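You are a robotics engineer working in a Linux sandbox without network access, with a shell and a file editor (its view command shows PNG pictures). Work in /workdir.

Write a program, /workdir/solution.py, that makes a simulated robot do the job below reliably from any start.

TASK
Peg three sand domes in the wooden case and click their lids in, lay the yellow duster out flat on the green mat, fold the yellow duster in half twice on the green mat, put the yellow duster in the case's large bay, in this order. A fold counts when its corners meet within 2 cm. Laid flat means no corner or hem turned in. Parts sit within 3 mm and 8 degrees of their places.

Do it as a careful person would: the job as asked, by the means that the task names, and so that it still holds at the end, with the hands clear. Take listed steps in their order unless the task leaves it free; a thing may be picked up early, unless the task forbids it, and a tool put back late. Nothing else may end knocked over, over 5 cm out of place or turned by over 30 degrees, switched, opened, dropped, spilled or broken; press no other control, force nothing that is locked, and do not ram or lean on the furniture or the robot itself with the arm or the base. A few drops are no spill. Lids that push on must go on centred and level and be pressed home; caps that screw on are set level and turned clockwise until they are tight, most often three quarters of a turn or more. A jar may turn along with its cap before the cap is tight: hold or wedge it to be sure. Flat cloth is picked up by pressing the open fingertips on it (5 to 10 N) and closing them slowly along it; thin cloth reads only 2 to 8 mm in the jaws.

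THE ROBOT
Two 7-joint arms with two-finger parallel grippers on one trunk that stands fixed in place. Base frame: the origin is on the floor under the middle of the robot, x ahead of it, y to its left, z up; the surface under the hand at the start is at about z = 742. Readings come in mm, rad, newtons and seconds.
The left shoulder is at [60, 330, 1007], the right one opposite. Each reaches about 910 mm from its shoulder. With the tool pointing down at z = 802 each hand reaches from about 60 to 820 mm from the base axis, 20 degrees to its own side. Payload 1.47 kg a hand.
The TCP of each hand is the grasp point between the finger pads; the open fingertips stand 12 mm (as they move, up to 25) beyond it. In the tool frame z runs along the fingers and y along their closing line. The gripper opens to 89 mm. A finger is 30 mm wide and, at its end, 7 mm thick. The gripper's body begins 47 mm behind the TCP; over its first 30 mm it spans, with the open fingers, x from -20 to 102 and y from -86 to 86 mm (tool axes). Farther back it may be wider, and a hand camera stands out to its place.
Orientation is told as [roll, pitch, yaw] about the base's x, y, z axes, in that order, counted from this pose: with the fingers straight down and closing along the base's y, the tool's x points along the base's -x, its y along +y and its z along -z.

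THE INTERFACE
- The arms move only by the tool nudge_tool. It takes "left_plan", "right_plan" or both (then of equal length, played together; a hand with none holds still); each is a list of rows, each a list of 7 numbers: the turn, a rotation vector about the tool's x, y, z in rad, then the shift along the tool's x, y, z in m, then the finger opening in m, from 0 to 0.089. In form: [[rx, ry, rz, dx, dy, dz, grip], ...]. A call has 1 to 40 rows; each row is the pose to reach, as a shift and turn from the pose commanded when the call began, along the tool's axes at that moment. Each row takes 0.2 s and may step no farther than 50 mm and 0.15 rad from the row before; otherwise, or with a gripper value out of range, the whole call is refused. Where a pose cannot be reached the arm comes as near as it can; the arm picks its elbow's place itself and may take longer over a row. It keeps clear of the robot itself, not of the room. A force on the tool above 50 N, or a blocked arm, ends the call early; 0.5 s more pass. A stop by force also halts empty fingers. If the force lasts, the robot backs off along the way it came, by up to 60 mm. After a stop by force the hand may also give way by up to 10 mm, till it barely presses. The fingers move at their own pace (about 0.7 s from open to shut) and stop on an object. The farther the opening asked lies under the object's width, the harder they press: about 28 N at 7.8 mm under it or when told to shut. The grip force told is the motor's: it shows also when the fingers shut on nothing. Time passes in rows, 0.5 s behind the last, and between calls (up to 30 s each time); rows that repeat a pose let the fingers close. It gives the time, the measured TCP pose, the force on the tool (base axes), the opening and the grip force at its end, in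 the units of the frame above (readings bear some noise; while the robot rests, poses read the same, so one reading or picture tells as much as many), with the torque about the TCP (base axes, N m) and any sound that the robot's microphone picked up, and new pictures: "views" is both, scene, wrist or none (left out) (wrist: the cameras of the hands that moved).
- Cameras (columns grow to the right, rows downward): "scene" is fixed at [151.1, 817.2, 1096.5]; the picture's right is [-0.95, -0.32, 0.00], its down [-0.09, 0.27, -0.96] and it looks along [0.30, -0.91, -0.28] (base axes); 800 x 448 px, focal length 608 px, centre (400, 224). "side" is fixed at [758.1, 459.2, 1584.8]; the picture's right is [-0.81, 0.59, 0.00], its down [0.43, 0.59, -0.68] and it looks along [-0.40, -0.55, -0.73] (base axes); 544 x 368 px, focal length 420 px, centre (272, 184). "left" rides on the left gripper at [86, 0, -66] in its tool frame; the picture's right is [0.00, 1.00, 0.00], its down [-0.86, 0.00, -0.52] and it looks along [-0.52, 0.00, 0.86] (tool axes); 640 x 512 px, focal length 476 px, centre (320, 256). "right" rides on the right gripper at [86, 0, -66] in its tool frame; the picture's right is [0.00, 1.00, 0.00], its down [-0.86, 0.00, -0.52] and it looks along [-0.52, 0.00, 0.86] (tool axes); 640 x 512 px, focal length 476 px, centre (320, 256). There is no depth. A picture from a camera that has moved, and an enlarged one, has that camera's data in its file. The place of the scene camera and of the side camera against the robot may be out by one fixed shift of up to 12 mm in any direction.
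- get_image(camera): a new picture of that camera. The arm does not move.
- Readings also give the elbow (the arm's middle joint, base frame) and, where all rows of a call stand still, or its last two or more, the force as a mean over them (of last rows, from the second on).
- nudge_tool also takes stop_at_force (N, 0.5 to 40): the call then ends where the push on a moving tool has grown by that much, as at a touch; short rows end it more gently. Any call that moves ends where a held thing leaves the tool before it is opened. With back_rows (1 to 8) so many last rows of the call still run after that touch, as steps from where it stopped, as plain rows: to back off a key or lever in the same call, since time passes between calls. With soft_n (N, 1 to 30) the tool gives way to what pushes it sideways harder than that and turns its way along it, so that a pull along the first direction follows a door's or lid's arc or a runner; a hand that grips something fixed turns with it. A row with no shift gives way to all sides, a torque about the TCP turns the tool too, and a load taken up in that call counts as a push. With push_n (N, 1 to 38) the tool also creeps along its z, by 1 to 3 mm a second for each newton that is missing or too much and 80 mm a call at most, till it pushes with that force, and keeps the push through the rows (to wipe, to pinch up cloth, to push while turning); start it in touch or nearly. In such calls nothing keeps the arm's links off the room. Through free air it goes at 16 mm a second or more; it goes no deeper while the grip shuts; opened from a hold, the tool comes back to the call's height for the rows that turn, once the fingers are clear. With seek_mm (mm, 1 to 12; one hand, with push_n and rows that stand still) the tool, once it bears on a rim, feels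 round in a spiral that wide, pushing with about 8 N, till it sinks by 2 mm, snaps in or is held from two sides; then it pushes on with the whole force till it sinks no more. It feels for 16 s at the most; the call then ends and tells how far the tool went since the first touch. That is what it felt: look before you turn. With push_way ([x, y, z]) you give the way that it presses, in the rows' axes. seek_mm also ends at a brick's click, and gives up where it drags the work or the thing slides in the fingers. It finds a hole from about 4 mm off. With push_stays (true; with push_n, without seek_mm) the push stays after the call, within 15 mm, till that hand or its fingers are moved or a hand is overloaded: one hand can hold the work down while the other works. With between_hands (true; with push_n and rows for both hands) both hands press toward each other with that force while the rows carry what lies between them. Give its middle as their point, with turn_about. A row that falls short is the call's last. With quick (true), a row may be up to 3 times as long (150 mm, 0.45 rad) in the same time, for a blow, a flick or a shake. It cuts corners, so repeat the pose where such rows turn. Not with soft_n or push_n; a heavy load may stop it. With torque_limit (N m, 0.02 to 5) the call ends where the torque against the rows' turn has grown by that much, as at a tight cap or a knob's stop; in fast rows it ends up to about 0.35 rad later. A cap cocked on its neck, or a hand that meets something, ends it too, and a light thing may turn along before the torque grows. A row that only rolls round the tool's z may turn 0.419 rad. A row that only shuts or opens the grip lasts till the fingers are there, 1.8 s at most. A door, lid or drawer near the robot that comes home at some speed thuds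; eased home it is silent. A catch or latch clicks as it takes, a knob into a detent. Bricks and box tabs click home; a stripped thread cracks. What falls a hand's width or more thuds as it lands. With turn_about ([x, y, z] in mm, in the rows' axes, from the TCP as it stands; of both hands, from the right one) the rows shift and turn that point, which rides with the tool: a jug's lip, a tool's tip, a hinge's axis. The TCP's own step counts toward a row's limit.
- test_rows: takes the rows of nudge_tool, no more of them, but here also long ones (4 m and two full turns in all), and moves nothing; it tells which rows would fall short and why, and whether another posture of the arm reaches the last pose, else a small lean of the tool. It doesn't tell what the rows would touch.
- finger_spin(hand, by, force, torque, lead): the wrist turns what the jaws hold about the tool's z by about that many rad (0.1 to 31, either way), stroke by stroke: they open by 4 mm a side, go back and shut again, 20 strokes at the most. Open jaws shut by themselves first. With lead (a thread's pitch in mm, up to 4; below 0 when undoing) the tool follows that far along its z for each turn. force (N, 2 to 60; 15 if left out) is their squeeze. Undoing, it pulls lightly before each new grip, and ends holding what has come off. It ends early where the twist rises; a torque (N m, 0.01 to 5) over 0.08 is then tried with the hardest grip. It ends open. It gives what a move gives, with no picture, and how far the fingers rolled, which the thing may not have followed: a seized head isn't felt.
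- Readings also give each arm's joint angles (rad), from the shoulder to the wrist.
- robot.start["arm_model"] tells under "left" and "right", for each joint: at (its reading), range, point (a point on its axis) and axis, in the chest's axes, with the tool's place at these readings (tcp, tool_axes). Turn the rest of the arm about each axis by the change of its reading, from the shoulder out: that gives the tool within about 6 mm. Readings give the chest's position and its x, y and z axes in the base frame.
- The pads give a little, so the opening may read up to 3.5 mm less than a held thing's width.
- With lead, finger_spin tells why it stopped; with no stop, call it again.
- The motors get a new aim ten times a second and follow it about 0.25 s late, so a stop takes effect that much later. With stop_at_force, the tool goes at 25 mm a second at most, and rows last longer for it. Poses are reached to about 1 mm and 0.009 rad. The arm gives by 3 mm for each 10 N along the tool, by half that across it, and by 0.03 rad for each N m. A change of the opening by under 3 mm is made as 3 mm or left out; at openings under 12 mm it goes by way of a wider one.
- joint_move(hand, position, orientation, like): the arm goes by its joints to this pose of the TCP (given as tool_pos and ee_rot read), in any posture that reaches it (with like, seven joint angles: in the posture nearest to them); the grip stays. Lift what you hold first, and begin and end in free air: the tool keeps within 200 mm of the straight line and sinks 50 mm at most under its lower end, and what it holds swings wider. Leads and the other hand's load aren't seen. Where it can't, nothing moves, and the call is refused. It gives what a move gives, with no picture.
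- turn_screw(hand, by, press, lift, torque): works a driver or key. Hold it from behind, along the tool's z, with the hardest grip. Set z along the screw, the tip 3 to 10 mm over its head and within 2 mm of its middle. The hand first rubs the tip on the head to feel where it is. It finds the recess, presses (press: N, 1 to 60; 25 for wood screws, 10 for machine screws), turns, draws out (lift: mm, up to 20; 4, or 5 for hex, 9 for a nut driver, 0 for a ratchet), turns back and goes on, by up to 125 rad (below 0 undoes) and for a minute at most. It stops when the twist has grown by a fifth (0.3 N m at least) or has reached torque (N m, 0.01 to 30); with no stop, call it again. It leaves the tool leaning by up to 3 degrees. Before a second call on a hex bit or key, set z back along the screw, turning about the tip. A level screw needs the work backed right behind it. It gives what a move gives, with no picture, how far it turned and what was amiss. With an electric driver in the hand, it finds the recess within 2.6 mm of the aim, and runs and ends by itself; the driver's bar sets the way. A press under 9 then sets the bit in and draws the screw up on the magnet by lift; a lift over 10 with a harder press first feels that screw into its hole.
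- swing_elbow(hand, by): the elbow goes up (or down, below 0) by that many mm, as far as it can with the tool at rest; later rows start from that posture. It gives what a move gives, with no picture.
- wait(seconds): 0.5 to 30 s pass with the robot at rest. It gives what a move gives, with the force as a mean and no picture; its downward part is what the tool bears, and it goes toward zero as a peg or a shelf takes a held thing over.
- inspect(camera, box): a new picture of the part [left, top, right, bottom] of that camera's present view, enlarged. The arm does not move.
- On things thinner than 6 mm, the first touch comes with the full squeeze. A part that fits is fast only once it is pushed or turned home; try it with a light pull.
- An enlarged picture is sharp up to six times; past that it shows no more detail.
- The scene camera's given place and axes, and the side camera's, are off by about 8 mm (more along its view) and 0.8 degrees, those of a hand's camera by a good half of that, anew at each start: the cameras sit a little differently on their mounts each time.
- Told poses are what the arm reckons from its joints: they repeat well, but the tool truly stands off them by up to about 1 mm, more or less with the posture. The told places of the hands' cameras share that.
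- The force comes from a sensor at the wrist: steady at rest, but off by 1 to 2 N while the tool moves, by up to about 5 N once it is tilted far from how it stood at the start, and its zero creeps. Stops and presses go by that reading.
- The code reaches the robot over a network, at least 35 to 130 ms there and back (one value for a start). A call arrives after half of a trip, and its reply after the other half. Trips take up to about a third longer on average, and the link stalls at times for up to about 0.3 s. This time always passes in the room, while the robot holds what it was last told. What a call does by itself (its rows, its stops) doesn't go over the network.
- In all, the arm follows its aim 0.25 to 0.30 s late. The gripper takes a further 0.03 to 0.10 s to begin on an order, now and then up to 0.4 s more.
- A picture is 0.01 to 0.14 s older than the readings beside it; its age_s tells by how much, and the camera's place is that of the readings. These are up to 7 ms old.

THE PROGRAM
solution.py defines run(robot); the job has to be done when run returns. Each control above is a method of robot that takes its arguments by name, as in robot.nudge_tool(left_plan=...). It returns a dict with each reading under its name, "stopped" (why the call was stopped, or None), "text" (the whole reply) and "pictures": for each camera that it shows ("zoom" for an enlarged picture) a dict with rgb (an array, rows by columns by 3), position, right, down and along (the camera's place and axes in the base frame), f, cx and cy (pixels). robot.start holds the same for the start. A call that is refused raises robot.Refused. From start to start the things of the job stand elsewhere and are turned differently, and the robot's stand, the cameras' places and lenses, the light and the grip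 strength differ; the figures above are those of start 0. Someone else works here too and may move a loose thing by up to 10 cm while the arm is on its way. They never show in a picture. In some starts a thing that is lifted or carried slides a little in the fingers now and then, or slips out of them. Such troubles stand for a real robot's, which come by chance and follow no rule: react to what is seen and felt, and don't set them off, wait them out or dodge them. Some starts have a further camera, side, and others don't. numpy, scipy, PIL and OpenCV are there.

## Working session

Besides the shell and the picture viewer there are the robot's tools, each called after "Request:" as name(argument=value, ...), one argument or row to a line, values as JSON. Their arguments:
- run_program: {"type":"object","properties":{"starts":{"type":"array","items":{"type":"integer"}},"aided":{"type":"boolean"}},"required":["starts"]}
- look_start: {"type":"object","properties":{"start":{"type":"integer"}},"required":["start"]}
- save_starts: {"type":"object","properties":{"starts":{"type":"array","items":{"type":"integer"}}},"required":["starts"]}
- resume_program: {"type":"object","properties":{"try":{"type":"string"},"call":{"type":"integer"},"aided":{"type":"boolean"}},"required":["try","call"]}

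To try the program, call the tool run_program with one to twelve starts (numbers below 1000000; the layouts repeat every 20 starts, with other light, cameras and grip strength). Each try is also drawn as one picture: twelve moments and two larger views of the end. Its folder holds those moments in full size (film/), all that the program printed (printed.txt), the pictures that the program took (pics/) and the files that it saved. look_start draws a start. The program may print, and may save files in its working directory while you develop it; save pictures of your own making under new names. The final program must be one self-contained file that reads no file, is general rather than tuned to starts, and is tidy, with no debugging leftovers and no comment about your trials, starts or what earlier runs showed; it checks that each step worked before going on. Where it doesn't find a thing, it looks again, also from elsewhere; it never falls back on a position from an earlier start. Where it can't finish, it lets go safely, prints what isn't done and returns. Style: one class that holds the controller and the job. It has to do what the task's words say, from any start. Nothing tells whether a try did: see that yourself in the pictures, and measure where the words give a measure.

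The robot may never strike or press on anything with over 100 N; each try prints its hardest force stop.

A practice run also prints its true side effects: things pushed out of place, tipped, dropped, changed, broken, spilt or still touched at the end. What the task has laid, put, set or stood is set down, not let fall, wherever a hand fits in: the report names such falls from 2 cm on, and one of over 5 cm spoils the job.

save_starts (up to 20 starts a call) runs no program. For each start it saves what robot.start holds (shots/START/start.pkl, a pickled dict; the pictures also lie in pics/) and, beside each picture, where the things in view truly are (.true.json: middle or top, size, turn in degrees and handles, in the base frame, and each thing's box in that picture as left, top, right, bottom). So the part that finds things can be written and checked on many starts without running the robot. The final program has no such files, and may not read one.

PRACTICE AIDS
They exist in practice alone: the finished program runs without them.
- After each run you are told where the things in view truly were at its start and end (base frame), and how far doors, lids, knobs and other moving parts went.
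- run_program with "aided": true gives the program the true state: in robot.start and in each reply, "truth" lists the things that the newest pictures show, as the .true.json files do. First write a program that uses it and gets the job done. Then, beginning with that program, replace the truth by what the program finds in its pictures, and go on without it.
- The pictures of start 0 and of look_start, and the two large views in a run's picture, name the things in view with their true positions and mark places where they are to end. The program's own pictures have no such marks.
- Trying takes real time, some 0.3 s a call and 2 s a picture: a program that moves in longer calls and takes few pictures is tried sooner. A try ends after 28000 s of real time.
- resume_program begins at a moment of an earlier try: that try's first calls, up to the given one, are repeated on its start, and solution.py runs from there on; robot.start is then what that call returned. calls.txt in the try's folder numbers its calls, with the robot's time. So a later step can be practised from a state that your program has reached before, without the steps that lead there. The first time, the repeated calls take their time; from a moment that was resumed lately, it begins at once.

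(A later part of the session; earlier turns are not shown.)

View /tmp/m.png

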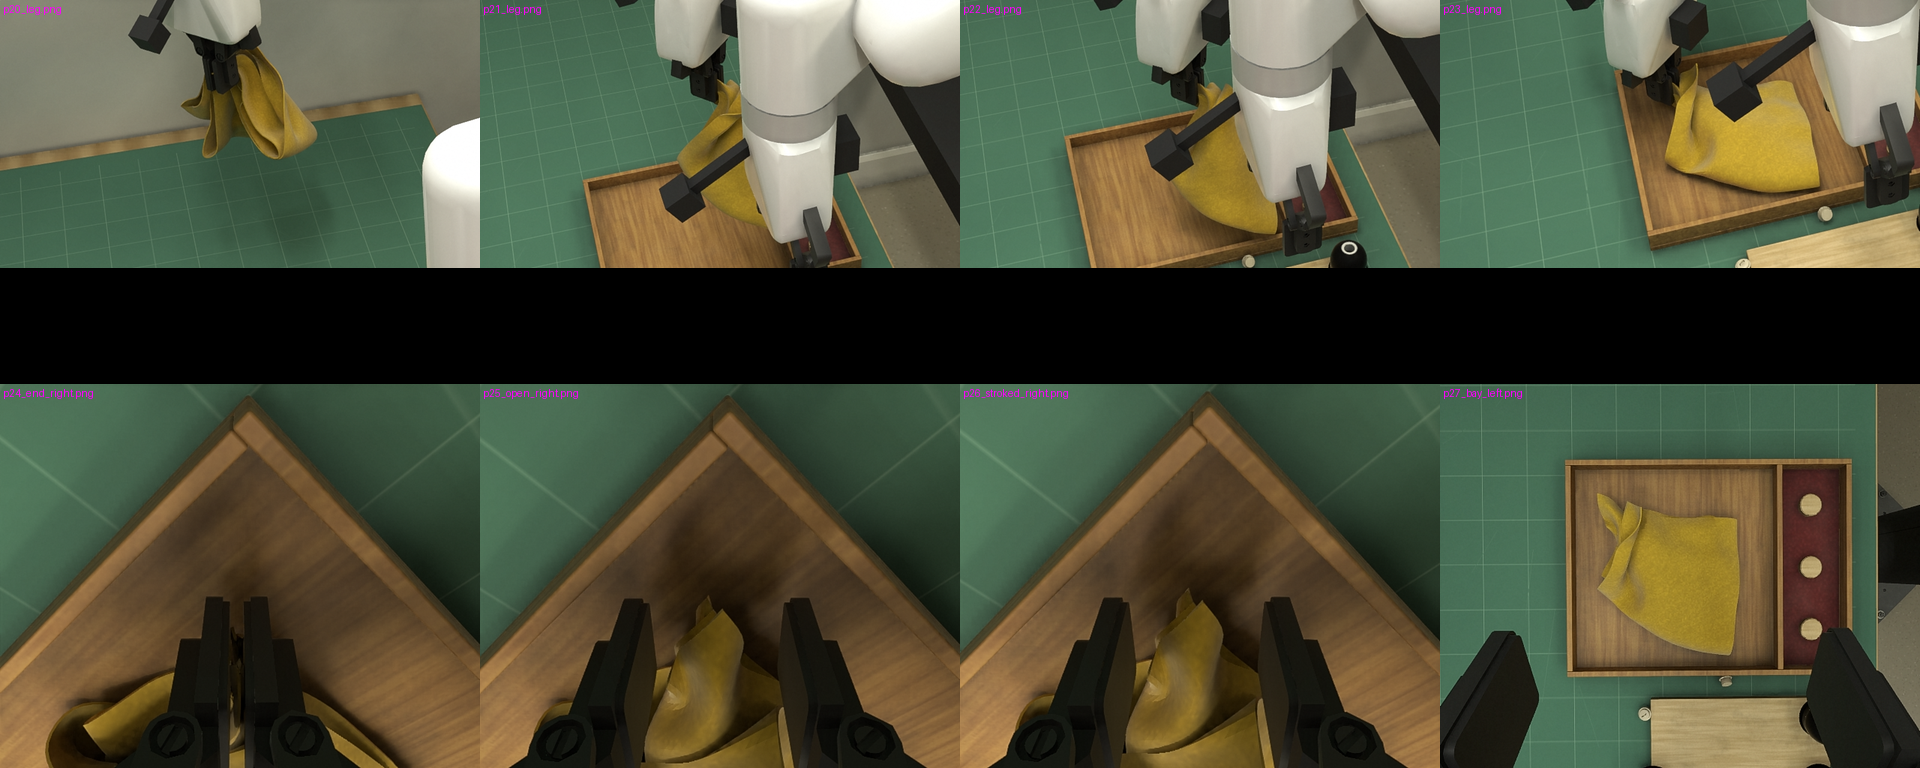

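```bash
cd /workdir; cat src/a_head.py src/b_job.py src/b_motion.py
```

```text
"""Pegs three domes in the case, clicks their lids in, then flattens, folds and stows the duster.

Lengths are in mm and angles in rad, in the base frame. A hand's attitude is (yaw, lean x, lean y):
the fingers point from straight down towards (lean x, lean y) by that vector's length.
"""
import itertools
import json, time  #dbg
from types import SimpleNamespace

import cv2
import numpy as np
from PIL import Image  #dbg
from scipy.optimize import least_squares
from scipy.spatial.transform import Rotation

HANDS = ('left', 'right')
SIGN = {'left': 1, 'right': -1}
TABLE = 742.0
DOWN = np.diag([-1.0, 1.0, -1.0])
UP = np.array([0.0, 0.0, 1.0])
CAMERA, CAMERA_TILT = np.array([86.0, 0.0, -66.0]), 0.544
FINGERTIP = np.array([0.0, 0.0, 25.0])
PAD = 29.0
UPPER_ARM, FOREARM = 297.7, 351.2
# Balls that enclose a hand (tool axes), and the radii of those along its arm from the wrist back.
HAND_BALLS = np.array([[0, 0, 5, 22], [0, 0, -60, 48], [80, 0, -70, 34], [0, 0, -125, 48], [0, 0, -190, 50],
                       [0, 0, -247, 62]], float)
RADII = np.r_[HAND_BALLS[:, 3], 75, 60, 65, 90, 65]
HAND_EDGES = np.array([[102, 28, -47], [102, -28, -47], [104, 0, -80], [-20, 62, -47], [-20, -62, -47],
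                       [20, 62, -47], [20, -62, -47], [-45, 0, -95]], float)
# Points on a finger: across it, outward from its pad, and back from its tip.
FINGER = np.array([(x, y, z) for x in np.linspace(-14.5, 14.5, 7) for y, z in (
    (0, 0), (3.5, 0), (7, 0), (7, 4), (7, 8), (7, 12), (12, 17), (12, 21), (20, 26), (20, 34), (20, 45),
    (0, 6), (0, 12), (0, 18), (0, 24))])
LEANS = np.array([v for v in itertools.product(np.arange(-20, 21) * 0.05, repeat=2) if np.hypot(*v) < 1.03])

GRID = 50.0
CASE_HALF, BOARD_HALF = np.array([152.0, 115.0]), np.array([100.0, 55.0])
CASE_FLOOR, CASE_TOP, BOARD_TOP, PEG_TOP = TABLE + 6, TABLE + 24, TABLE + 8, TABLE + 13.3
BAY_OFFSET, BAY_HALF, PEG_OFFSET, PEG_BAY_HALF = 37.0, 109.0, -112.2, 33.8
PEG_ROW = (-68.5, 0.0, 68.5)
DUSTER = np.array([312.0, 330.0])
SIDE = DUSTER.mean()


class Trouble(Exception):
    """A step did not go as planned."""


def unit(v):
    v = np.asarray(v, float)
    return v / np.maximum(np.linalg.norm(v, axis=-1, keepdims=True), 1e-9)


def norm(v):
    return np.linalg.norm(v, axis=-1)


def wrap(angle, period=2 * np.pi):
    return (angle + period / 2) % period - period / 2


def heading(angle):
    return np.array([np.cos(angle), np.sin(angle)])


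def bearing(v):
    return np.arctan2(v[..., 1], v[..., 0])


def perp(v):
    return np.array([-v[1], v[0]])


def cross(a, b):
    return a[..., 0] * b[..., 1] - a[..., 1] * b[..., 0]


def at(xy, z):
    return np.array([xy[0], xy[1], z], float)


def local(xy, pose):
    """Places in the axes of a pose (x, y, angle) on the table."""
    ahead = heading(pose[2])
    return (np.asarray(xy)[..., :2] - pose[:2]) @ np.stack([ahead, perp(ahead)], 1)


def placed(xy, pose):
    ahead = heading(pose[2])
    return pose[:2] + np.asarray(xy) @ np.stack([ahead, perp(ahead)])


def outside(*beyond):
    """The distance from a block, given how far a point lies beyond each pair of its faces; negative within."""
    beyond = np.stack(np.broadcast_arrays(*beyond), -1)
    return norm(np.maximum(beyond, 0)) + np.minimum(beyond.max(-1), 0)


def tip_length(opening):
    """How far the fingertips stand beyond the TCP."""
    return FINGERTIP[2] - 13 * (opening / 89) ** 2.5


def finger_points(opening):
    return np.concatenate([FINGER * [1, side, -1] + [0, side * opening / 2, tip_length(opening)] for side in (1, -1)])


def axes_of(attitude):
    """The tool's axes (columns) for one attitude or an array of them."""
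    o = np.asarray(attitude, float)
    zero = np.zeros_like(o[..., 0])
    lean = Rotation.from_rotvec(np.stack([o[..., 2], -o[..., 1], zero], -1))
    return (lean * Rotation.from_rotvec(np.stack([zero, zero, o[..., 0]], -1))).as_matrix() @ DOWN


def attitude_of(axes, yaw_near):
    lean = unit(axes[:2, 2]) * np.arccos(np.clip(-axes[2, 2], -1, 1))
    upright = Rotation.from_rotvec([-lean[1], lean[0], 0]).as_matrix() @ axes
    return np.array([yaw_near + wrap(bearing(-upright[:2, 0]) - yaw_near), *lean])


def angle_between(axes_a, axes_b):
    return Rotation.from_matrix(axes_a.T @ axes_b).magnitude()


def project(pic, points):
    d = np.asarray(points, float) - pic['position']
    depth = np.maximum(d @ pic['along'], 1e-3)
    return np.stack([pic['cx'] + pic['f'] * (d @ pic['right']) / depth,
                     pic['cy'] + pic['f'] * (d @ pic['down']) / depth], -1)


def rays(pic, pixels):
    uv = np.asarray(pixels, float)
    return pic['along'] + ((uv[..., :1] - pic['cx']) * pic['right'] + (uv[..., 1:] - pic['cy']) * pic['down']) / pic['f']


def on_plane(pic, pixels, z):
    d = rays(pic, pixels)
    return pic['position'] + d * (z - pic['position'][2]) / d[..., 2:]


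class Job:
    """The controller of both arms and the job that it does."""

    def __init__(self, robot):
        self.robot = robot
        self.reply = robot.start
        model = self.reply['arm_model']
        self.shoulder = {h: np.add(self.reply['chest position'], model[h]['point'][0]) for h in HANDS}
        self.sense = {h: np.sign(model[h]['axis'][0][2]) for h in HANDS}
        self.links = {h: SimpleNamespace(**{k: np.array(v, float) for k, v in model[h].items()}) for h in HANDS}
        self.place, self.attitude, self.grip = {}, {}, {}
        for h in HANDS:
            self.sync(h, rewind=True)
            self.grip[h] = 0.0 if self.read(h, 'finger_force') > 3 else min(89.0, float(self.read(h, 'width')))
        self.wall = self.shoulder['right'][1] - 160
        self.mounts, self.lenses = {h: np.zeros(6) for h in HANDS}, {}
        self.mat, self.near_x, self.left_y, self.case, self.board = None, None, None, None, None
        self.free, self.loose, self.mistaken, self.held = None, {}, [], None
        self.pegged, self.lidded = [None] * 3, [None] * 3
        self.snaps, self.board_pushes = 0, 0
        self.random = np.random.default_rng(0)
        self.truth, self.shots, self.t0, self.mode = robot.start.get('truth'), 0, time.time(), {}  #dbg

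    # ------------------------------------------------------------------ the arms' geometry

    def read(self, hand, name):
        return np.array(self.reply[f'{hand}_{name}'], float)

    def easy_yaw(self, hand, place):
        """The yaw that leaves the last joint in the middle of its range."""
        return bearing(np.asarray(place)[:2] - self.shoulder[hand][:2]) - np.pi

    def arm(self, hand, places, attitudes):
        """Where the arm lies for an array of tool poses, with its elbow up."""
        shoulder, axes = self.shoulder[hand], axes_of(attitudes)
        z = axes[..., 2]
        hand_balls = places[:, None] + HAND_BALLS[:, :3] @ axes.transpose(0, 2, 1)
        flange = hand_balls[:, -1]
        offset = unit((flange - shoulder) * [1, 1, 0])
        for _ in range(3):
            offset = unit(offset - z * (offset * z).sum(1, keepdims=True))
            wrist = flange - 76 * offset
            span, out = norm(wrist - shoulder), unit((wrist - shoulder) * [1, 1, 0])
            rise = np.arcsin((wrist - shoulder)[:, 2] / span) + np.arccos(
                np.clip((UPPER_ARM ** 2 + span ** 2 - FOREARM ** 2) / (2 * UPPER_ARM * span), -1, 1))
            elbow = shoulder + UPPER_ARM * (out * np.cos(rise)[:, None] + UP * np.sin(rise)[:, None])
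            dip = np.arctan2((wrist - elbow)[:, 2], ((wrist - elbow) * out).sum(1)) - 0.222
            forearm = out * np.cos(dip)[:, None] + UP * np.sin(dip)[:, None]
            bend = np.arctan2((z * out).sum(1) * np.sin(dip) - z[:, 2] * np.cos(dip), (z * forearm).sum(1))
            offset = np.where(bend[:, None] > 0.15, forearm, out)
        offset = unit(flange - wrist)
        guess = bearing(places - shoulder) - np.pi - attitudes[:, 0]
        roll = guess + wrap(np.arctan2(-(offset * axes[..., 1]).sum(1), (offset * axes[..., 0]).sum(1)) - guess)
        links = [wrist, (2 * wrist + elbow) / 3, (wrist + 2 * elbow) / 3, elbow, (elbow + shoulder) / 2]
        return SimpleNamespace(axes=axes, balls=np.concatenate([hand_balls, np.stack(links, 1)], 1), wrist=wrist,
                               elbow=elbow, out=out, span=span, bend=bend, roll=roll)

    def wall_shortfall(self, hand, arm):
        """By how much the arm comes too near the wall beside the table."""
        ahead = ((arm.elbow - self.shoulder[hand]) * arm.out).sum(1)
        swung = self.shoulder[hand][1] + 0.6 * np.minimum(ahead - 52, 0) + 52 * arm.out[:, 1]
        nearest = np.min([(arm.balls[:, :6, 1] - RADII[:6]).min(1) - 25, arm.wrist[:, 1] - 152,
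                          np.minimum(arm.elbow[:, 1], swung) - 152], 0)
        return np.maximum(self.wall - nearest, 0)

    def misfit(self, hand, places, attitudes, nearest=190):
        """Zero for tool poses that the arm reaches clear of the room, with its wrist no nearer than that to its
        shoulder; else about the mm that it lacks."""
        arm = self.arm(hand, places, attitudes)
        edges = places[:, None] + HAND_EDGES @ arm.axes.transpose(0, 2, 1)
        lacks = [arm.span - 625, nearest - arm.span, 100 * (0.25 - arm.bend), 100 * (abs(arm.roll) - 2.8),
                 (self.ground(edges, 15) + 8 - edges[..., 2]).max(1),
                 (self.ground(arm.balls[:, 3:7], 40) + 8 + RADII[3:7] - arm.balls[:, 3:7, 2]).max(1)]
        return np.maximum(lacks, 0).sum(0) + self.wall_shortfall(hand, arm)

    def ground(self, xy, margin):
        """The height of what stands at these places: the mat, the case's rim or its domes."""
        if self.case is None:
            return np.full(xy.shape[:-1], TABLE)
        xy = local(xy, self.case)
        inside = (abs(xy) < CASE_HALF + margin).all(-1)
        domes = (abs(xy - [PEG_OFFSET, 0]) < np.array([21, 91]) + margin).all(-1)
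        return np.where(domes, 792.0, np.where(inside, CASE_TOP, TABLE))

    def best_pose(self, hand, tip, yaw, lean=(0, 0), leans=LEANS, flat=True):
        """The pose that fits and leans most nearly as asked, with the fingertips (flat: their lowest edge) at tip."""
        for options in (np.array([lean], float), leans):
            attitudes = np.c_[np.full(len(options), yaw), options]
            axes = axes_of(attitudes)
            places = tip - axes @ FINGERTIP + flat * UP * (15 * abs(axes[:, 2, :1]) + 5 * abs(axes[:, 2, 1:2]))
            lack = self.misfit(hand, places, attitudes)
            cost = norm(options - lean) + 0.1 * lack
            k = np.argmin(cost)
            if lack[k] == 0:
                break
        return SimpleNamespace(place=places[k], attitude=attitudes[k], lack=lack[k], cost=cost[k])

    def arms_gap(self, left, right):
        a, b = (self.arm(h, p.place[None], p.attitude[None]).balls[0] for h, p in zip(HANDS, (left, right)))
        return (norm(a[:, None] - b) - RADII[:, None] - RADII).min()

    def chain(self, hand, joints):
        """The TCP, the tool's axes, the elbow and the Jacobian for an array of joint angles."""
        links = self.links[hand]
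        turn, shift = np.tile(np.eye(3), (len(joints), 1, 1)), self.shoulder[hand] - links.point[0]
        points, axes = [], []
        for point, axis, change in zip(links.point, unit(links.axis), (joints - links.at).T):
            points.append(turn @ point + shift)
            axes.append(turn @ axis)
            turn = turn @ Rotation.from_rotvec(np.outer(change, axis)).as_matrix()
            shift = points[-1] - turn @ point
        tcp = turn @ links.tcp + shift
        jacobian = np.concatenate([np.cross(axes, tcp - points) / 1000, axes], 2).transpose(1, 2, 0)
        return tcp, turn @ links.tool_axes.T, points[3], jacobian

    def reach(self, hand, joints, place, axes):
        """The joint angles and the elbow with which an arm reaches a pose nearby; like the arm, it changes them least."""
        for _ in range(2):
            tcp, tool, elbow, jacobian = self.chain(hand, joints)
            error = np.c_[(place - tcp) / 1000, Rotation.from_matrix(axes @ tool.transpose(0, 2, 1)).as_rotvec()]
            inverse = jacobian.transpose(0, 2, 1) @ np.linalg.inv(jacobian @ jacobian.transpose(0, 2, 1) + 1e-5 * np.eye(6))
            joints = joints + (inverse @ error[..., None])[..., 0]
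        return joints, elbow

    def elbow_room(self, hand, joints, way):
        """How far each of these postures keeps the elbow off the wall and high up, and the joints off their limits,
        while the hand follows the way."""
        room, (low, high) = np.full(len(joints), np.inf), self.links[hand].range.T
        for (a, u), (b, v) in zip([(self.place[hand], self.attitude[hand])] + way, way):
            for s in np.linspace(0, 1, 2 + int(norm(b - a) / 30 + norm(v - u) / 0.15))[1:]:
                joints, elbow = self.reach(hand, joints, a + s * (b - a), axes_of(u + s * (v - u)))
                room = np.min([room, elbow[:, 1] - self.wall - 140, elbow[:, 2] - TABLE - 220, abs(elbow[:, 1]) - 60,
                               15 + 100 * np.minimum(joints - low, high - joints).min(1)], 0)
        return room

    # ------------------------------------------------------------------ motion

    def mind_elbow(self, hand, way):
        """Swivels an arm about its resting hand where the posture that it has leaves too little room on that way."""
        place, axes = self.place[hand], axes_of(self.attitude[hand])
        postures = [self.read(hand, 'joint angles')[None]]
        if self.elbow_room(hand, postures[0], way)[0] > 18:
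            return
        for sign in (1, -1):
            onward = sign * np.eye(7)[0]
            for _ in range(12):
                free = np.linalg.svd(self.chain(hand, postures[-1])[3][0])[2][-1]
                onward = free * np.sign(free @ onward)
                postures.append(self.reach(hand, postures[-1] + 0.2 * onward, place, axes)[0])
            postures.reverse()
        postures = np.concatenate(postures)
        room = self.elbow_room(hand, postures, way)
        room = np.minimum(room[1:-1], (room[:-2] + room[2:]) / 2)
        steps = int(np.argmax(np.minimum(room, 35) - 0.7 * abs(np.arange(-11, 12)))) - 11
        self.log('elbow', hand, steps, np.round(room[[11, 11 + steps]]))  #dbg
        for k in np.linspace(0, steps, 1 + (abs(steps) + 2) // 3)[1:]:
            self.move_joints(hand, place, axes, postures[12 + round(k)])
        if steps: self.log('   joints off', np.round(self.read(hand, 'joint angles') - postures[12 + steps], 2).tolist())  #dbg

    def sync(self, hand, rewind=False):
        """Takes the measured pose for the commanded one; with rewind, the yaw's whole turns come from the joints."""
        self.place[hand] = self.read(hand, 'tool_pos')
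        if rewind:
            yaw = self.easy_yaw(hand, self.place[hand]) - self.sense[hand] * self.read(hand, 'joint angles')[6]
        else:
            yaw = self.attitude[hand][0]
        self.attitude[hand] = attitude_of(self.tool_axes(hand), yaw)

    def tool_axes(self, hand):
        return Rotation.from_euler('xyz', self.read(hand, 'ee_rot')).as_matrix() @ DOWN

    def fingertip(self, hand):
        return self.place[hand] + axes_of(self.attitude[hand]) @ FINGERTIP

    def play(self, ways, step=45.0, hold=0, **options):
        """Takes the hands through their waypoints (place, attitude, opening; None keeps a value) together."""
        turn = 0.13
        if options.get('quick'):
            step, turn = 90.0, 0.33
        now = {h: (self.place[h], self.attitude[h], self.grip[h]) for h in ways}
        poses = {h: [] for h in ways}
        for points in zip(*ways.values()):
            goal = {h: [old if new is None else np.array(new, float) for old, new in zip(now[h], point)]
                    for h, point in zip(ways, points)}
            rows = max(1, *(int(np.ceil(max(norm(goal[h][0] - now[h][0]) / step,
                                            1.08 * norm(goal[h][1] - now[h][1]) / turn))) for h in ways))
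            for h, s in itertools.product(ways, np.arange(1, rows + 1) / rows):
                poses[h].append((now[h][0] + s * (goal[h][0] - now[h][0]), now[h][1] + s * (goal[h][1] - now[h][1]),
                                 float(goal[h][2])))
            now = goal
        for h in ways:
            poses[h] += poses[h][-1:] * hold
        for first in range(0, max(map(len, poses.values())), 40):
            self.nudge({h: poses[h][first:first + 40] for h in ways}, options)
            if self.reply['stopped']:
                if 'stop_at_force' in options:
                    return
                raise Trouble(self.reply['stopped'])

    def nudge(self, poses, options):
        plans = {}
        for h, rows in poses.items():
            back = axes_of(self.attitude[h]).T
            plans[h + '_plan'] = [[*map(float, Rotation.from_matrix(back @ axes_of(o)).as_rotvec()),
                                   *map(float, back @ (p - self.place[h]) / 1000), g / 1000] for p, o, g in rows]
        self.reply = self.robot.nudge_tool(**plans, **options)
        self.watch()  #dbg
        self.snaps += any(line.startswith('heard') and 'snap' in line for line in self.reply['text'].split('\n'))
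        worst = 0
        for h, rows in poses.items():
            self.place[h], self.attitude[h], self.grip[h] = rows[-1]
            off = norm(self.place[h] - self.read(h, 'tool_pos'))
            turned = angle_between(axes_of(self.attitude[h]), self.tool_axes(h))
            felt = self.reply['stopped'] or 'push_n' in options
            if felt or off > 1.5 or turned > 0.02:
                if not felt and (off > 6 or turned > 0.03): self.log('short', h, round(off, 1), round(turned, 3), self.notes())  #dbg
                self.sync(h)
            else:
                self.place[h] = 0.65 * self.place[h] + 0.35 * self.read(h, 'tool_pos')
            worst = max(worst, 0 if felt else off + 100 * turned)
        if worst > 30:
            raise Trouble('a hand fell short of its aim')

    def shift(self, hands, by, grip=None, **options):
        self.play({h: [(self.place[h] + by, None, grip)] for h in hands}, **options)

    def free_pose(self, hand, place, attitude):
        """The pose, or one near it that fits: leant about the fingertips, and moved off the wall if need be."""
        pose = self.best_pose(hand, place + axes_of(attitude) @ FINGERTIP, attitude[0], attitude[1:], flat=False)
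        aside = self.wall_shortfall(hand, self.arm(hand, pose.place[None], pose.attitude[None]))[0]
        return pose.place + [aside, aside, 0], pose.attitude

    def travel(self, goals, height=0.0):
        """Brings hands to (place, attitude, opening) through free air, no lower than height on the way."""
        ways = {}
        for h, (place, attitude, grip) in goals.items():
            start, end = (at(p, max(p[2], height)) for p in (self.place[h], place))
            ways[h] = [(*self.free_pose(h, start + s * (end - start), self.attitude[h] + s * (attitude - self.attitude[h])),
                        grip if s else None) for s in np.linspace(0, 1, 5)] + [(place, attitude, grip)]
        if all(place[2] >= height for place, _, _ in goals.values()):
            ways = {h: way[:-2] + way[-1:] for h, way in ways.items()}
        if all(self.place[h][2] >= height for h in goals):
            ways = {h: way[1:] for h, way in ways.items()}
        for h, way in ways.items():
            self.mind_elbow(h, [pose[:2] for pose in way])
        self.play(ways, quick=True, hold=1)

    def move_joints(self, hand, place, axes, like):
        self.reply = self.robot.joint_move(hand=hand, position=place.tolist(), like=[float(q) for q in like],
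                                           orientation=Rotation.from_matrix(axes @ DOWN).as_euler('xyz').tolist())
        self.watch()  #dbg
        self.sync(hand, rewind=True)
        if self.reply['stopped']:
            raise Trouble(self.reply['stopped'])

    def posture(self, hand, place, attitude):
        """Goes to a pose by the joints, ending with the elbow up and the shoulder half turned."""
        arm = self.arm(hand, place[None], attitude[None])
        way, sense = bearing(arm.out[0]), self.sense[hand]
        first = 0.5 * way + 0.1 if hand == 'right' else way
        self.move_joints(hand, place, axes_of(attitude), [sense * first, 0, sense * (way - first), 2, 0, 1.2, sense * arm.roll[0]])

    def tidy_arm(self, hand):
        """Brings an elbow that has strayed sideways or down back up."""
        place, attitude = self.place[hand], self.attitude[hand]
        strayed = norm(self.read(hand, 'elbow') - self.arm(hand, place[None], attitude[None]).elbow[0])
        if strayed > 90 or abs(self.read(hand, 'joint angles')[0]) > 1.4:
            self.posture(hand, place, attitude)

    def open_wide(self, hand):
        if self.read(hand, 'width') < 87:
            self.shift([hand], 0, grip=89, hold=2)

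    def view_pose(self, hand, aim, distance, yaw, tilt=0.0):
        """The pose that fits and has the camera look at aim from that far, as nearly as it can from straight above
        (or tilted by so much, with the tool more upright)."""
        lean = (tilt - CAMERA_TILT) * heading(yaw)
        attitudes = np.c_[np.full(len(LEANS) + 1, yaw), np.r_[[lean], LEANS]]
        axes = axes_of(attitudes)
        places = aim - axes @ (CAMERA + distance * np.array([-np.sin(CAMERA_TILT), 0, np.cos(CAMERA_TILT)]))
        k = np.argmin(norm(attitudes[:, 1:] - lean) + 0.1 * self.misfit(hand, places, attitudes))
        return places[k], attitudes[k]
```

```bash
cd /workdir; cat src/c_vision.py; cat tools/mockfold.py; cat src/x_full.py; grep -n "" runs/038_start33/calls.txt | sed -n 160,185p | cut -c1-150
```

```text
    # ------------------------------------------------------------------ pictures

    def picture(self, hand, name=None, box=None):
        """A picture of a hand's camera, or an enlarged part of it, with the camera's true place."""
        if box is None:
            reply = self.robot.get_image(camera=hand)
            self.truth = reply.get('truth', self.truth)  #dbg
            told = reply['pictures'][hand]
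        else:
            told = self.robot.inspect(camera=hand, box=box)['pictures']['zoom']
        pic = {k: np.array(told[k], float) for k in ('position', 'right', 'down', 'along', 'f')}
        pic.update(rgb=np.asarray(told['rgb']), cx=told['cx'] - 0.5, cy=told['cy'] - 0.5, hand=hand)
        if box is None:
            self.lenses[hand] = pic['f'], pic['cx'], pic['cy'], *pic['rgb'].shape[1::-1]
        pic = self.mounted(pic, self.mounts[hand])
        if name: self.keep(pic, name + '_' + hand)  #dbg
        return pic

    def zoom(self, hand, aim, half, name=None):
        """An enlarged picture of all that lies within half of aim."""
        f, cx, cy, width, height = self.lenses[hand]
        x, y, z = (aim - self.read(hand, 'tool_pos')) @ self.tool_axes(hand) - CAMERA
        down, along = -x * np.cos(CAMERA_TILT) - z * np.sin(CAMERA_TILT), z * np.cos(CAMERA_TILT) - x * np.sin(CAMERA_TILT)
        size = np.minimum(np.array([1.25, 1]) * half * f / along, [width / 2, height / 2])
        middle = np.clip([cx + f * y / along, cy + f * down / along], size, [width, height] - size)
        return self.picture(hand, name, [int(v) for v in (*(middle - size), *(middle + size))])

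    @staticmethod
    def mounted(pic, error):
        """The picture with its camera shifted (mm) and turned (mrad) along the camera's own axes."""
        axes = np.stack([pic['right'], pic['down'], pic['along']], 1)
        right, down, along = (axes @ Rotation.from_rotvec(error[3:] / 1000).as_matrix()).T
        return dict(pic, position=pic['position'] + axes @ error[:3], right=right, down=down, along=along)

    @staticmethod
    def tints(pic, blur=1.0):
        """How much redder and bluer than the mat each pixel is, and its log brightness against the mat's."""
        log = np.log(cv2.GaussianBlur(pic['rgb'].astype(np.float32), (0, 0), blur) + 3)
        red, blue = log[..., 0] - log[..., 1], log[..., 2] - log[..., 1]
        lit = log[..., 1] > np.log(35)
        mat = lit & (red < np.percentile(red[lit], 4) + 0.12)
        return red - np.median(red[mat]), blue - np.median(blue[mat]), log[..., 1] - np.median(log[..., 1][mat])

    def duster_mask(self, pic):
        red, blue, _ = self.tints(pic)
        yellow = ((blue < -0.33) & (red > 0.25) & (red < 0.62 - 0.08 * blue)).astype(np.uint8)
        count, labels = cv2.connectedComponents(cv2.morphologyEx(yellow, cv2.MORPH_OPEN, np.ones((6, 6), np.uint8)))
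        deep = np.bincount(labels[(blue < -0.65) & (labels > 0)], minlength=count)
        if deep.max() < 300:
            return None
        mask = (labels == deep.argmax()).astype(np.uint8)
        rim = yellow | ((blue < -0.08) & (red > 0.42) & (red < 0.6))
        for _ in range(7):
            mask = cv2.dilate(mask, np.ones((3, 3), np.uint8)) & rim
        return cv2.morphologyEx(mask, cv2.MORPH_CLOSE, np.ones((3, 3), np.uint8))

    def duster_shape(self, pic, z=TABLE + 2):
        """The duster's outline seen from above, in steps of 2 mm anticlockwise, with its tips."""
        mask = self.duster_mask(pic)
        if mask is None:
            return None
        pixels = max(cv2.findContours(mask, cv2.RETR_EXTERNAL, cv2.CHAIN_APPROX_NONE)[0], key=cv2.contourArea)[:, 0]
        points = on_plane(pic, pixels, z)[:, :2]
        points = sum(np.roll(points, k, 0) for k in (-1, 0, 1)) / 3
        area = cv2.contourArea(points.astype(np.float32), True)
        ring = np.r_[points, points[:1]][::1 if area > 0 else -1]
        run = np.r_[0, np.cumsum(norm(np.diff(ring, axis=0)))]
        line = np.stack([np.interp(np.arange(0, run[-1] - 1, 2.0), run, ring[:, k]) for k in (0, 1)], 1)
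        cut = ~self.in_view(pic, pixels)
        return SimpleNamespace(line=line, area=abs(area), centre=line.mean(0), tips=self.tips(line),
                               cut=points[cut].mean(0) if cut.sum() > 3 else None)

    @staticmethod
    def in_view(pic, pixels):
        """Which pixels of a hand camera lie clear of the picture's border and of the open fingers."""
        height, width = pic['rgb'].shape[:2]
        u, v = pixels[..., 0], pixels[..., 1]
        x, y = abs(u - pic['cx']) / pic['f'], (v - pic['cy']) / pic['f']
        return (u > 1) & (v > 1) & (u < width - 2) & (v < height - 2) & ~((y > 0.225) & (x > np.maximum(0.46 - 0.35 * (y - 0.225), 0.39)))

    @staticmethod
    def tips(line):
        """The outline's sharp bends, each with its two straight edges and how well it passes for a real corner."""
        count = len(line)
        before, after = np.roll(line, 14, 0) - line, np.roll(line, -14, 0) - line
        angles = np.arctan2(cross(after, before), (before * after).sum(1)) % (2 * np.pi)
        least = np.min([np.roll(angles, k) for k in range(-8, 9)], 0)
        found = []
        for i in np.flatnonzero((angles < 2.4) & (angles <= least)):
            edges = []
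            for way in (1, -1):
                points = line[(i + way * np.arange(3, min(170, count // 2))) % count]
                n = 8
                while n < len(points) and abs(cross(points[:n] - points[0], unit(points[n] - points[0]))).max() < 2.5 + 0.02 * n:
                    n += 1
                near = points[:max(8, min(n - 4, 35))]
                along = np.linalg.svd(near - near.mean(0))[2][0]
                edges.append(SimpleNamespace(through=near.mean(0), length=2.0 * n + 4, points=points,
                                             along=along * np.sign(along @ (near[-1] - near[0]))))
            a, b = edges
            angle = np.arctan2(cross(a.along, b.along), a.along @ b.along) % (2 * np.pi)
            corner = line[i]
            if abs(angle - np.pi / 2) < 0.7:
                corner = a.through + a.along * cross(b.through - a.through, b.along) / cross(a.along, b.along)
            blunt = norm(line - corner).min()
            real = (np.exp(-((angle - np.pi / 2) / 0.22) ** 2 - (max(blunt - 3, 0) / 4) ** 2)
                    * min(1, min(a.length, b.length) / 60))
            found.append(SimpleNamespace(index=i, point=line[i], corner=corner, angle=angles[i], edges=edges, real=real,
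                                         blunt=blunt, inward=unit(unit(before[i]) + unit(after[i]))))
        return found

    def square_of(self, shape):
        """The four-sided figure that the outline follows: its corners, and how far the outline leaves it."""
        corners = cv2.boxPoints(cv2.minAreaRect(shape.line.astype(np.float32))).astype(float)
        corners = corners[::1 if cross(corners[1] - corners[0], corners[2] - corners[1]) > 0 else -1]
        for _ in range(2):
            along = unit(np.roll(corners, -1, 0) - corners)
            inside = cross(along, shape.line[:, None] - corners)
            sides = []
            for k in range(4):
                points = shape.line[abs(inside).argmin(1) == k]
                if len(points) < 20:
                    return None
                x = cv2.fitLine(points.astype(np.float32), cv2.DIST_HUBER, 0, 0.01, 0.01)[:, 0].astype(float)
                sides.append((x[2:], x[:2]))
            if any(abs(cross(sides[k - 1][1], sides[k][1])) < 0.5 for k in range(4)):
                return None
            corners = np.array([p + u * cross(q - p, v) / cross(u, v) for (p, u), (q, v) in zip(sides, np.roll(sides, 1, 0))])
        inside = cross(unit(np.roll(corners, -1, 0) - corners), shape.line[:, None] - corners)
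        return SimpleNamespace(line=shape.line, corners=corners, centre=corners.mean(0), sides=norm(np.roll(corners, -1, 0) - corners),
                               wavy=abs(inside).min(1).max(), blunt=norm(shape.line[:, None] - corners).min(0),
                               skew=abs(norm(corners[0] - corners[2]) - norm(corners[1] - corners[3])))

import sys; sys.path[:0]=['/workdir','/workdir/tools']
from mock import *
import os; os.chdir('/workdir/tmp')
for k in map(int,sys.argv[1:]):
    m=Mock(k); j=Job(m); m.job=j; j.say=lambda *a:None; j.keep=lambda *a:None; j.cloth_truth=lambda:None; j.gaps=lambda *a:None; j.zoom=lambda *a:None
    j.log=lambda *a,**k:(print(*a,**k) if a[0][:6] in ('astrid','stance','elbow','MISS') else None)
    c=j.thing('wooden case')['centre']; x0=max(c[0]-166,330+0.5*max(0,c[1]-70)); yl=c[1]-170; o=np.array([x0,yl])
    j.case=np.r_[c[:2],0.]; j.mat=j.case[:2]-[191,660]; j.wall=j.mat[1]-30; j.near_x=x0; j.left_y=yl
    j.mode=dict(j.MODE,film=False); j.outline_seen=lambda *a:np.zeros((0,2))
    print('=====',k,c); j.posture('left',*j.rest_pose('left')[:2]); j.posture('right',*j.rest_pose('right')[:2]); t=time.time()
    dx=float(os.environ.get('DX',35))
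    j.corner_of=lambda o,g,*a:g; j.lower_hem=lambda hem,o,i:(o,i)
    m.polys=[rect(o+[dx+156,-165],0,312,165),rect(o+[dx+232,-165],0,160,165)]
    j.fold_test(j.show('flat'),1)
    print('cpu',time.time()-t,'margin',m.marg)

    def gaps(self, tag, way):
        d = self.thing('yellow duster')
        if d:
            c = np.array(d['own_corners']); c = np.c_[c[:, :2] @ -way, c[:, :2] @ perp(-way), c[:, 2] - TABLE]
            c[:, :2] -= c[:, :2].mean(0)
            self.log('GAPS', tag, np.round(c).astype(int).tolist(), 'max %.0f' % norm(c[:, None] - c).max())

    def cloth_test(self):
        square = self.flatten()
        if square is None: return self.log('NOT FLAT')
        self.log('FLAT'); self.mode['force'] = 8
        lay = self.first_fold(square)
        strip = self.show('fold1'); self.gaps('fold1', lay.drag)
        self.mode['film'] = True; self.mode['force'] = self.mode['force2']
        lay = self.second_fold(strip)
        quarter = self.show('fold2'); self.gaps('fold2', lay.drag)
        self.zoom('right', at(quarter.centre, TABLE), 110, 'zoom2')
        self.mode['force'] = 8
        self.stow(quarter, lay.drag)
        self.travel({'left': (*self.view_pose('left', at(self.case[:2] + [37, 0], TABLE), 400, -1.5 * np.pi), 89), 'right': self.rest_pose('right')}, 860)
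        self.picture('left', 'bay'); self.gaps('bay', np.array([-1, 0]))

    def test(self):
        D = [[467,-279],[547,-329],[512,-210],[509,-168],[535,-333],[568,-235],[587,-358],[572,-232],[593,-212],[525,-189],[649,-226],[601,-155],[449,-225],[544,-340],[510,-151],[564,-160],[577,-243],[635,-268],[659,-152],[475,-291]]
        k = int(norm(np.array(D) - self.thing('yellow duster')['centre'][:2]).argmin())
        self.mode = dict(parts=12, film=False, rounds=12, b1=4, b2=3, inset=24, stow=40, out=4, cant=0.08, anchored=True, force=8, force2=8, tuck=5,
                         ridge=('across', 'along', 'diag')[k % 3], opening=40, least2=1.8, open2=40)
        self.mode.update([{}, dict(force2=14, stow=30), dict(open2=56, anchored=False), dict(force2=14, open2=56, stow=30, anchored=False)][k % 4])
        self.log('LAYOUT', k, self.mode)
        self.survey()
        self.look_over()
        self.cloth_test()
        self.travel({h: self.rest_pose(h) for h in HANDS}, 860)


def run(robot):
    import traceback, io, contextlib
    job = Job(robot)
    with open('log.txt', 'w') as f, contextlib.redirect_stdout(f):
        try:
            job.test()
        except Exception:
            print(traceback.format_exc())
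    print('real %.0f' % (time.time() - job.t0), job.pegged, job.lidded)
160:160 227.9 s inspect
161:161 228.4 s inspect
162:162 230.2 s nudge_tool
163:163 230.3 s get_image
164:164 230.4 s inspect
165:165 230.8 s inspect
166:166 232.3 s nudge_tool
167:167 234.8 s nudge_tool
168:168 237.6 s nudge_tool
169:169 237.7 s get_image
170:170 238.1 s inspect
171:171 238.5 s get_image
172:172 241.2 s nudge_tool
173:173 241.4 s get_image
174:174 242.7 s nudge_tool
175:175 244.7 s nudge_tool
176:176 247.4 s nudge_tool
177:177 248.8 s nudge_tool
178:178 249.9 s nudge_tool
179:179 249.9 s get_image
180:180 250.0 s inspect
181:181 253.7 s nudge_tool
182:182 253.8 s get_image
183:183 253.9 s inspect
184:184 258.6 s nudge_tool
185:185 258.7 s get_image
```

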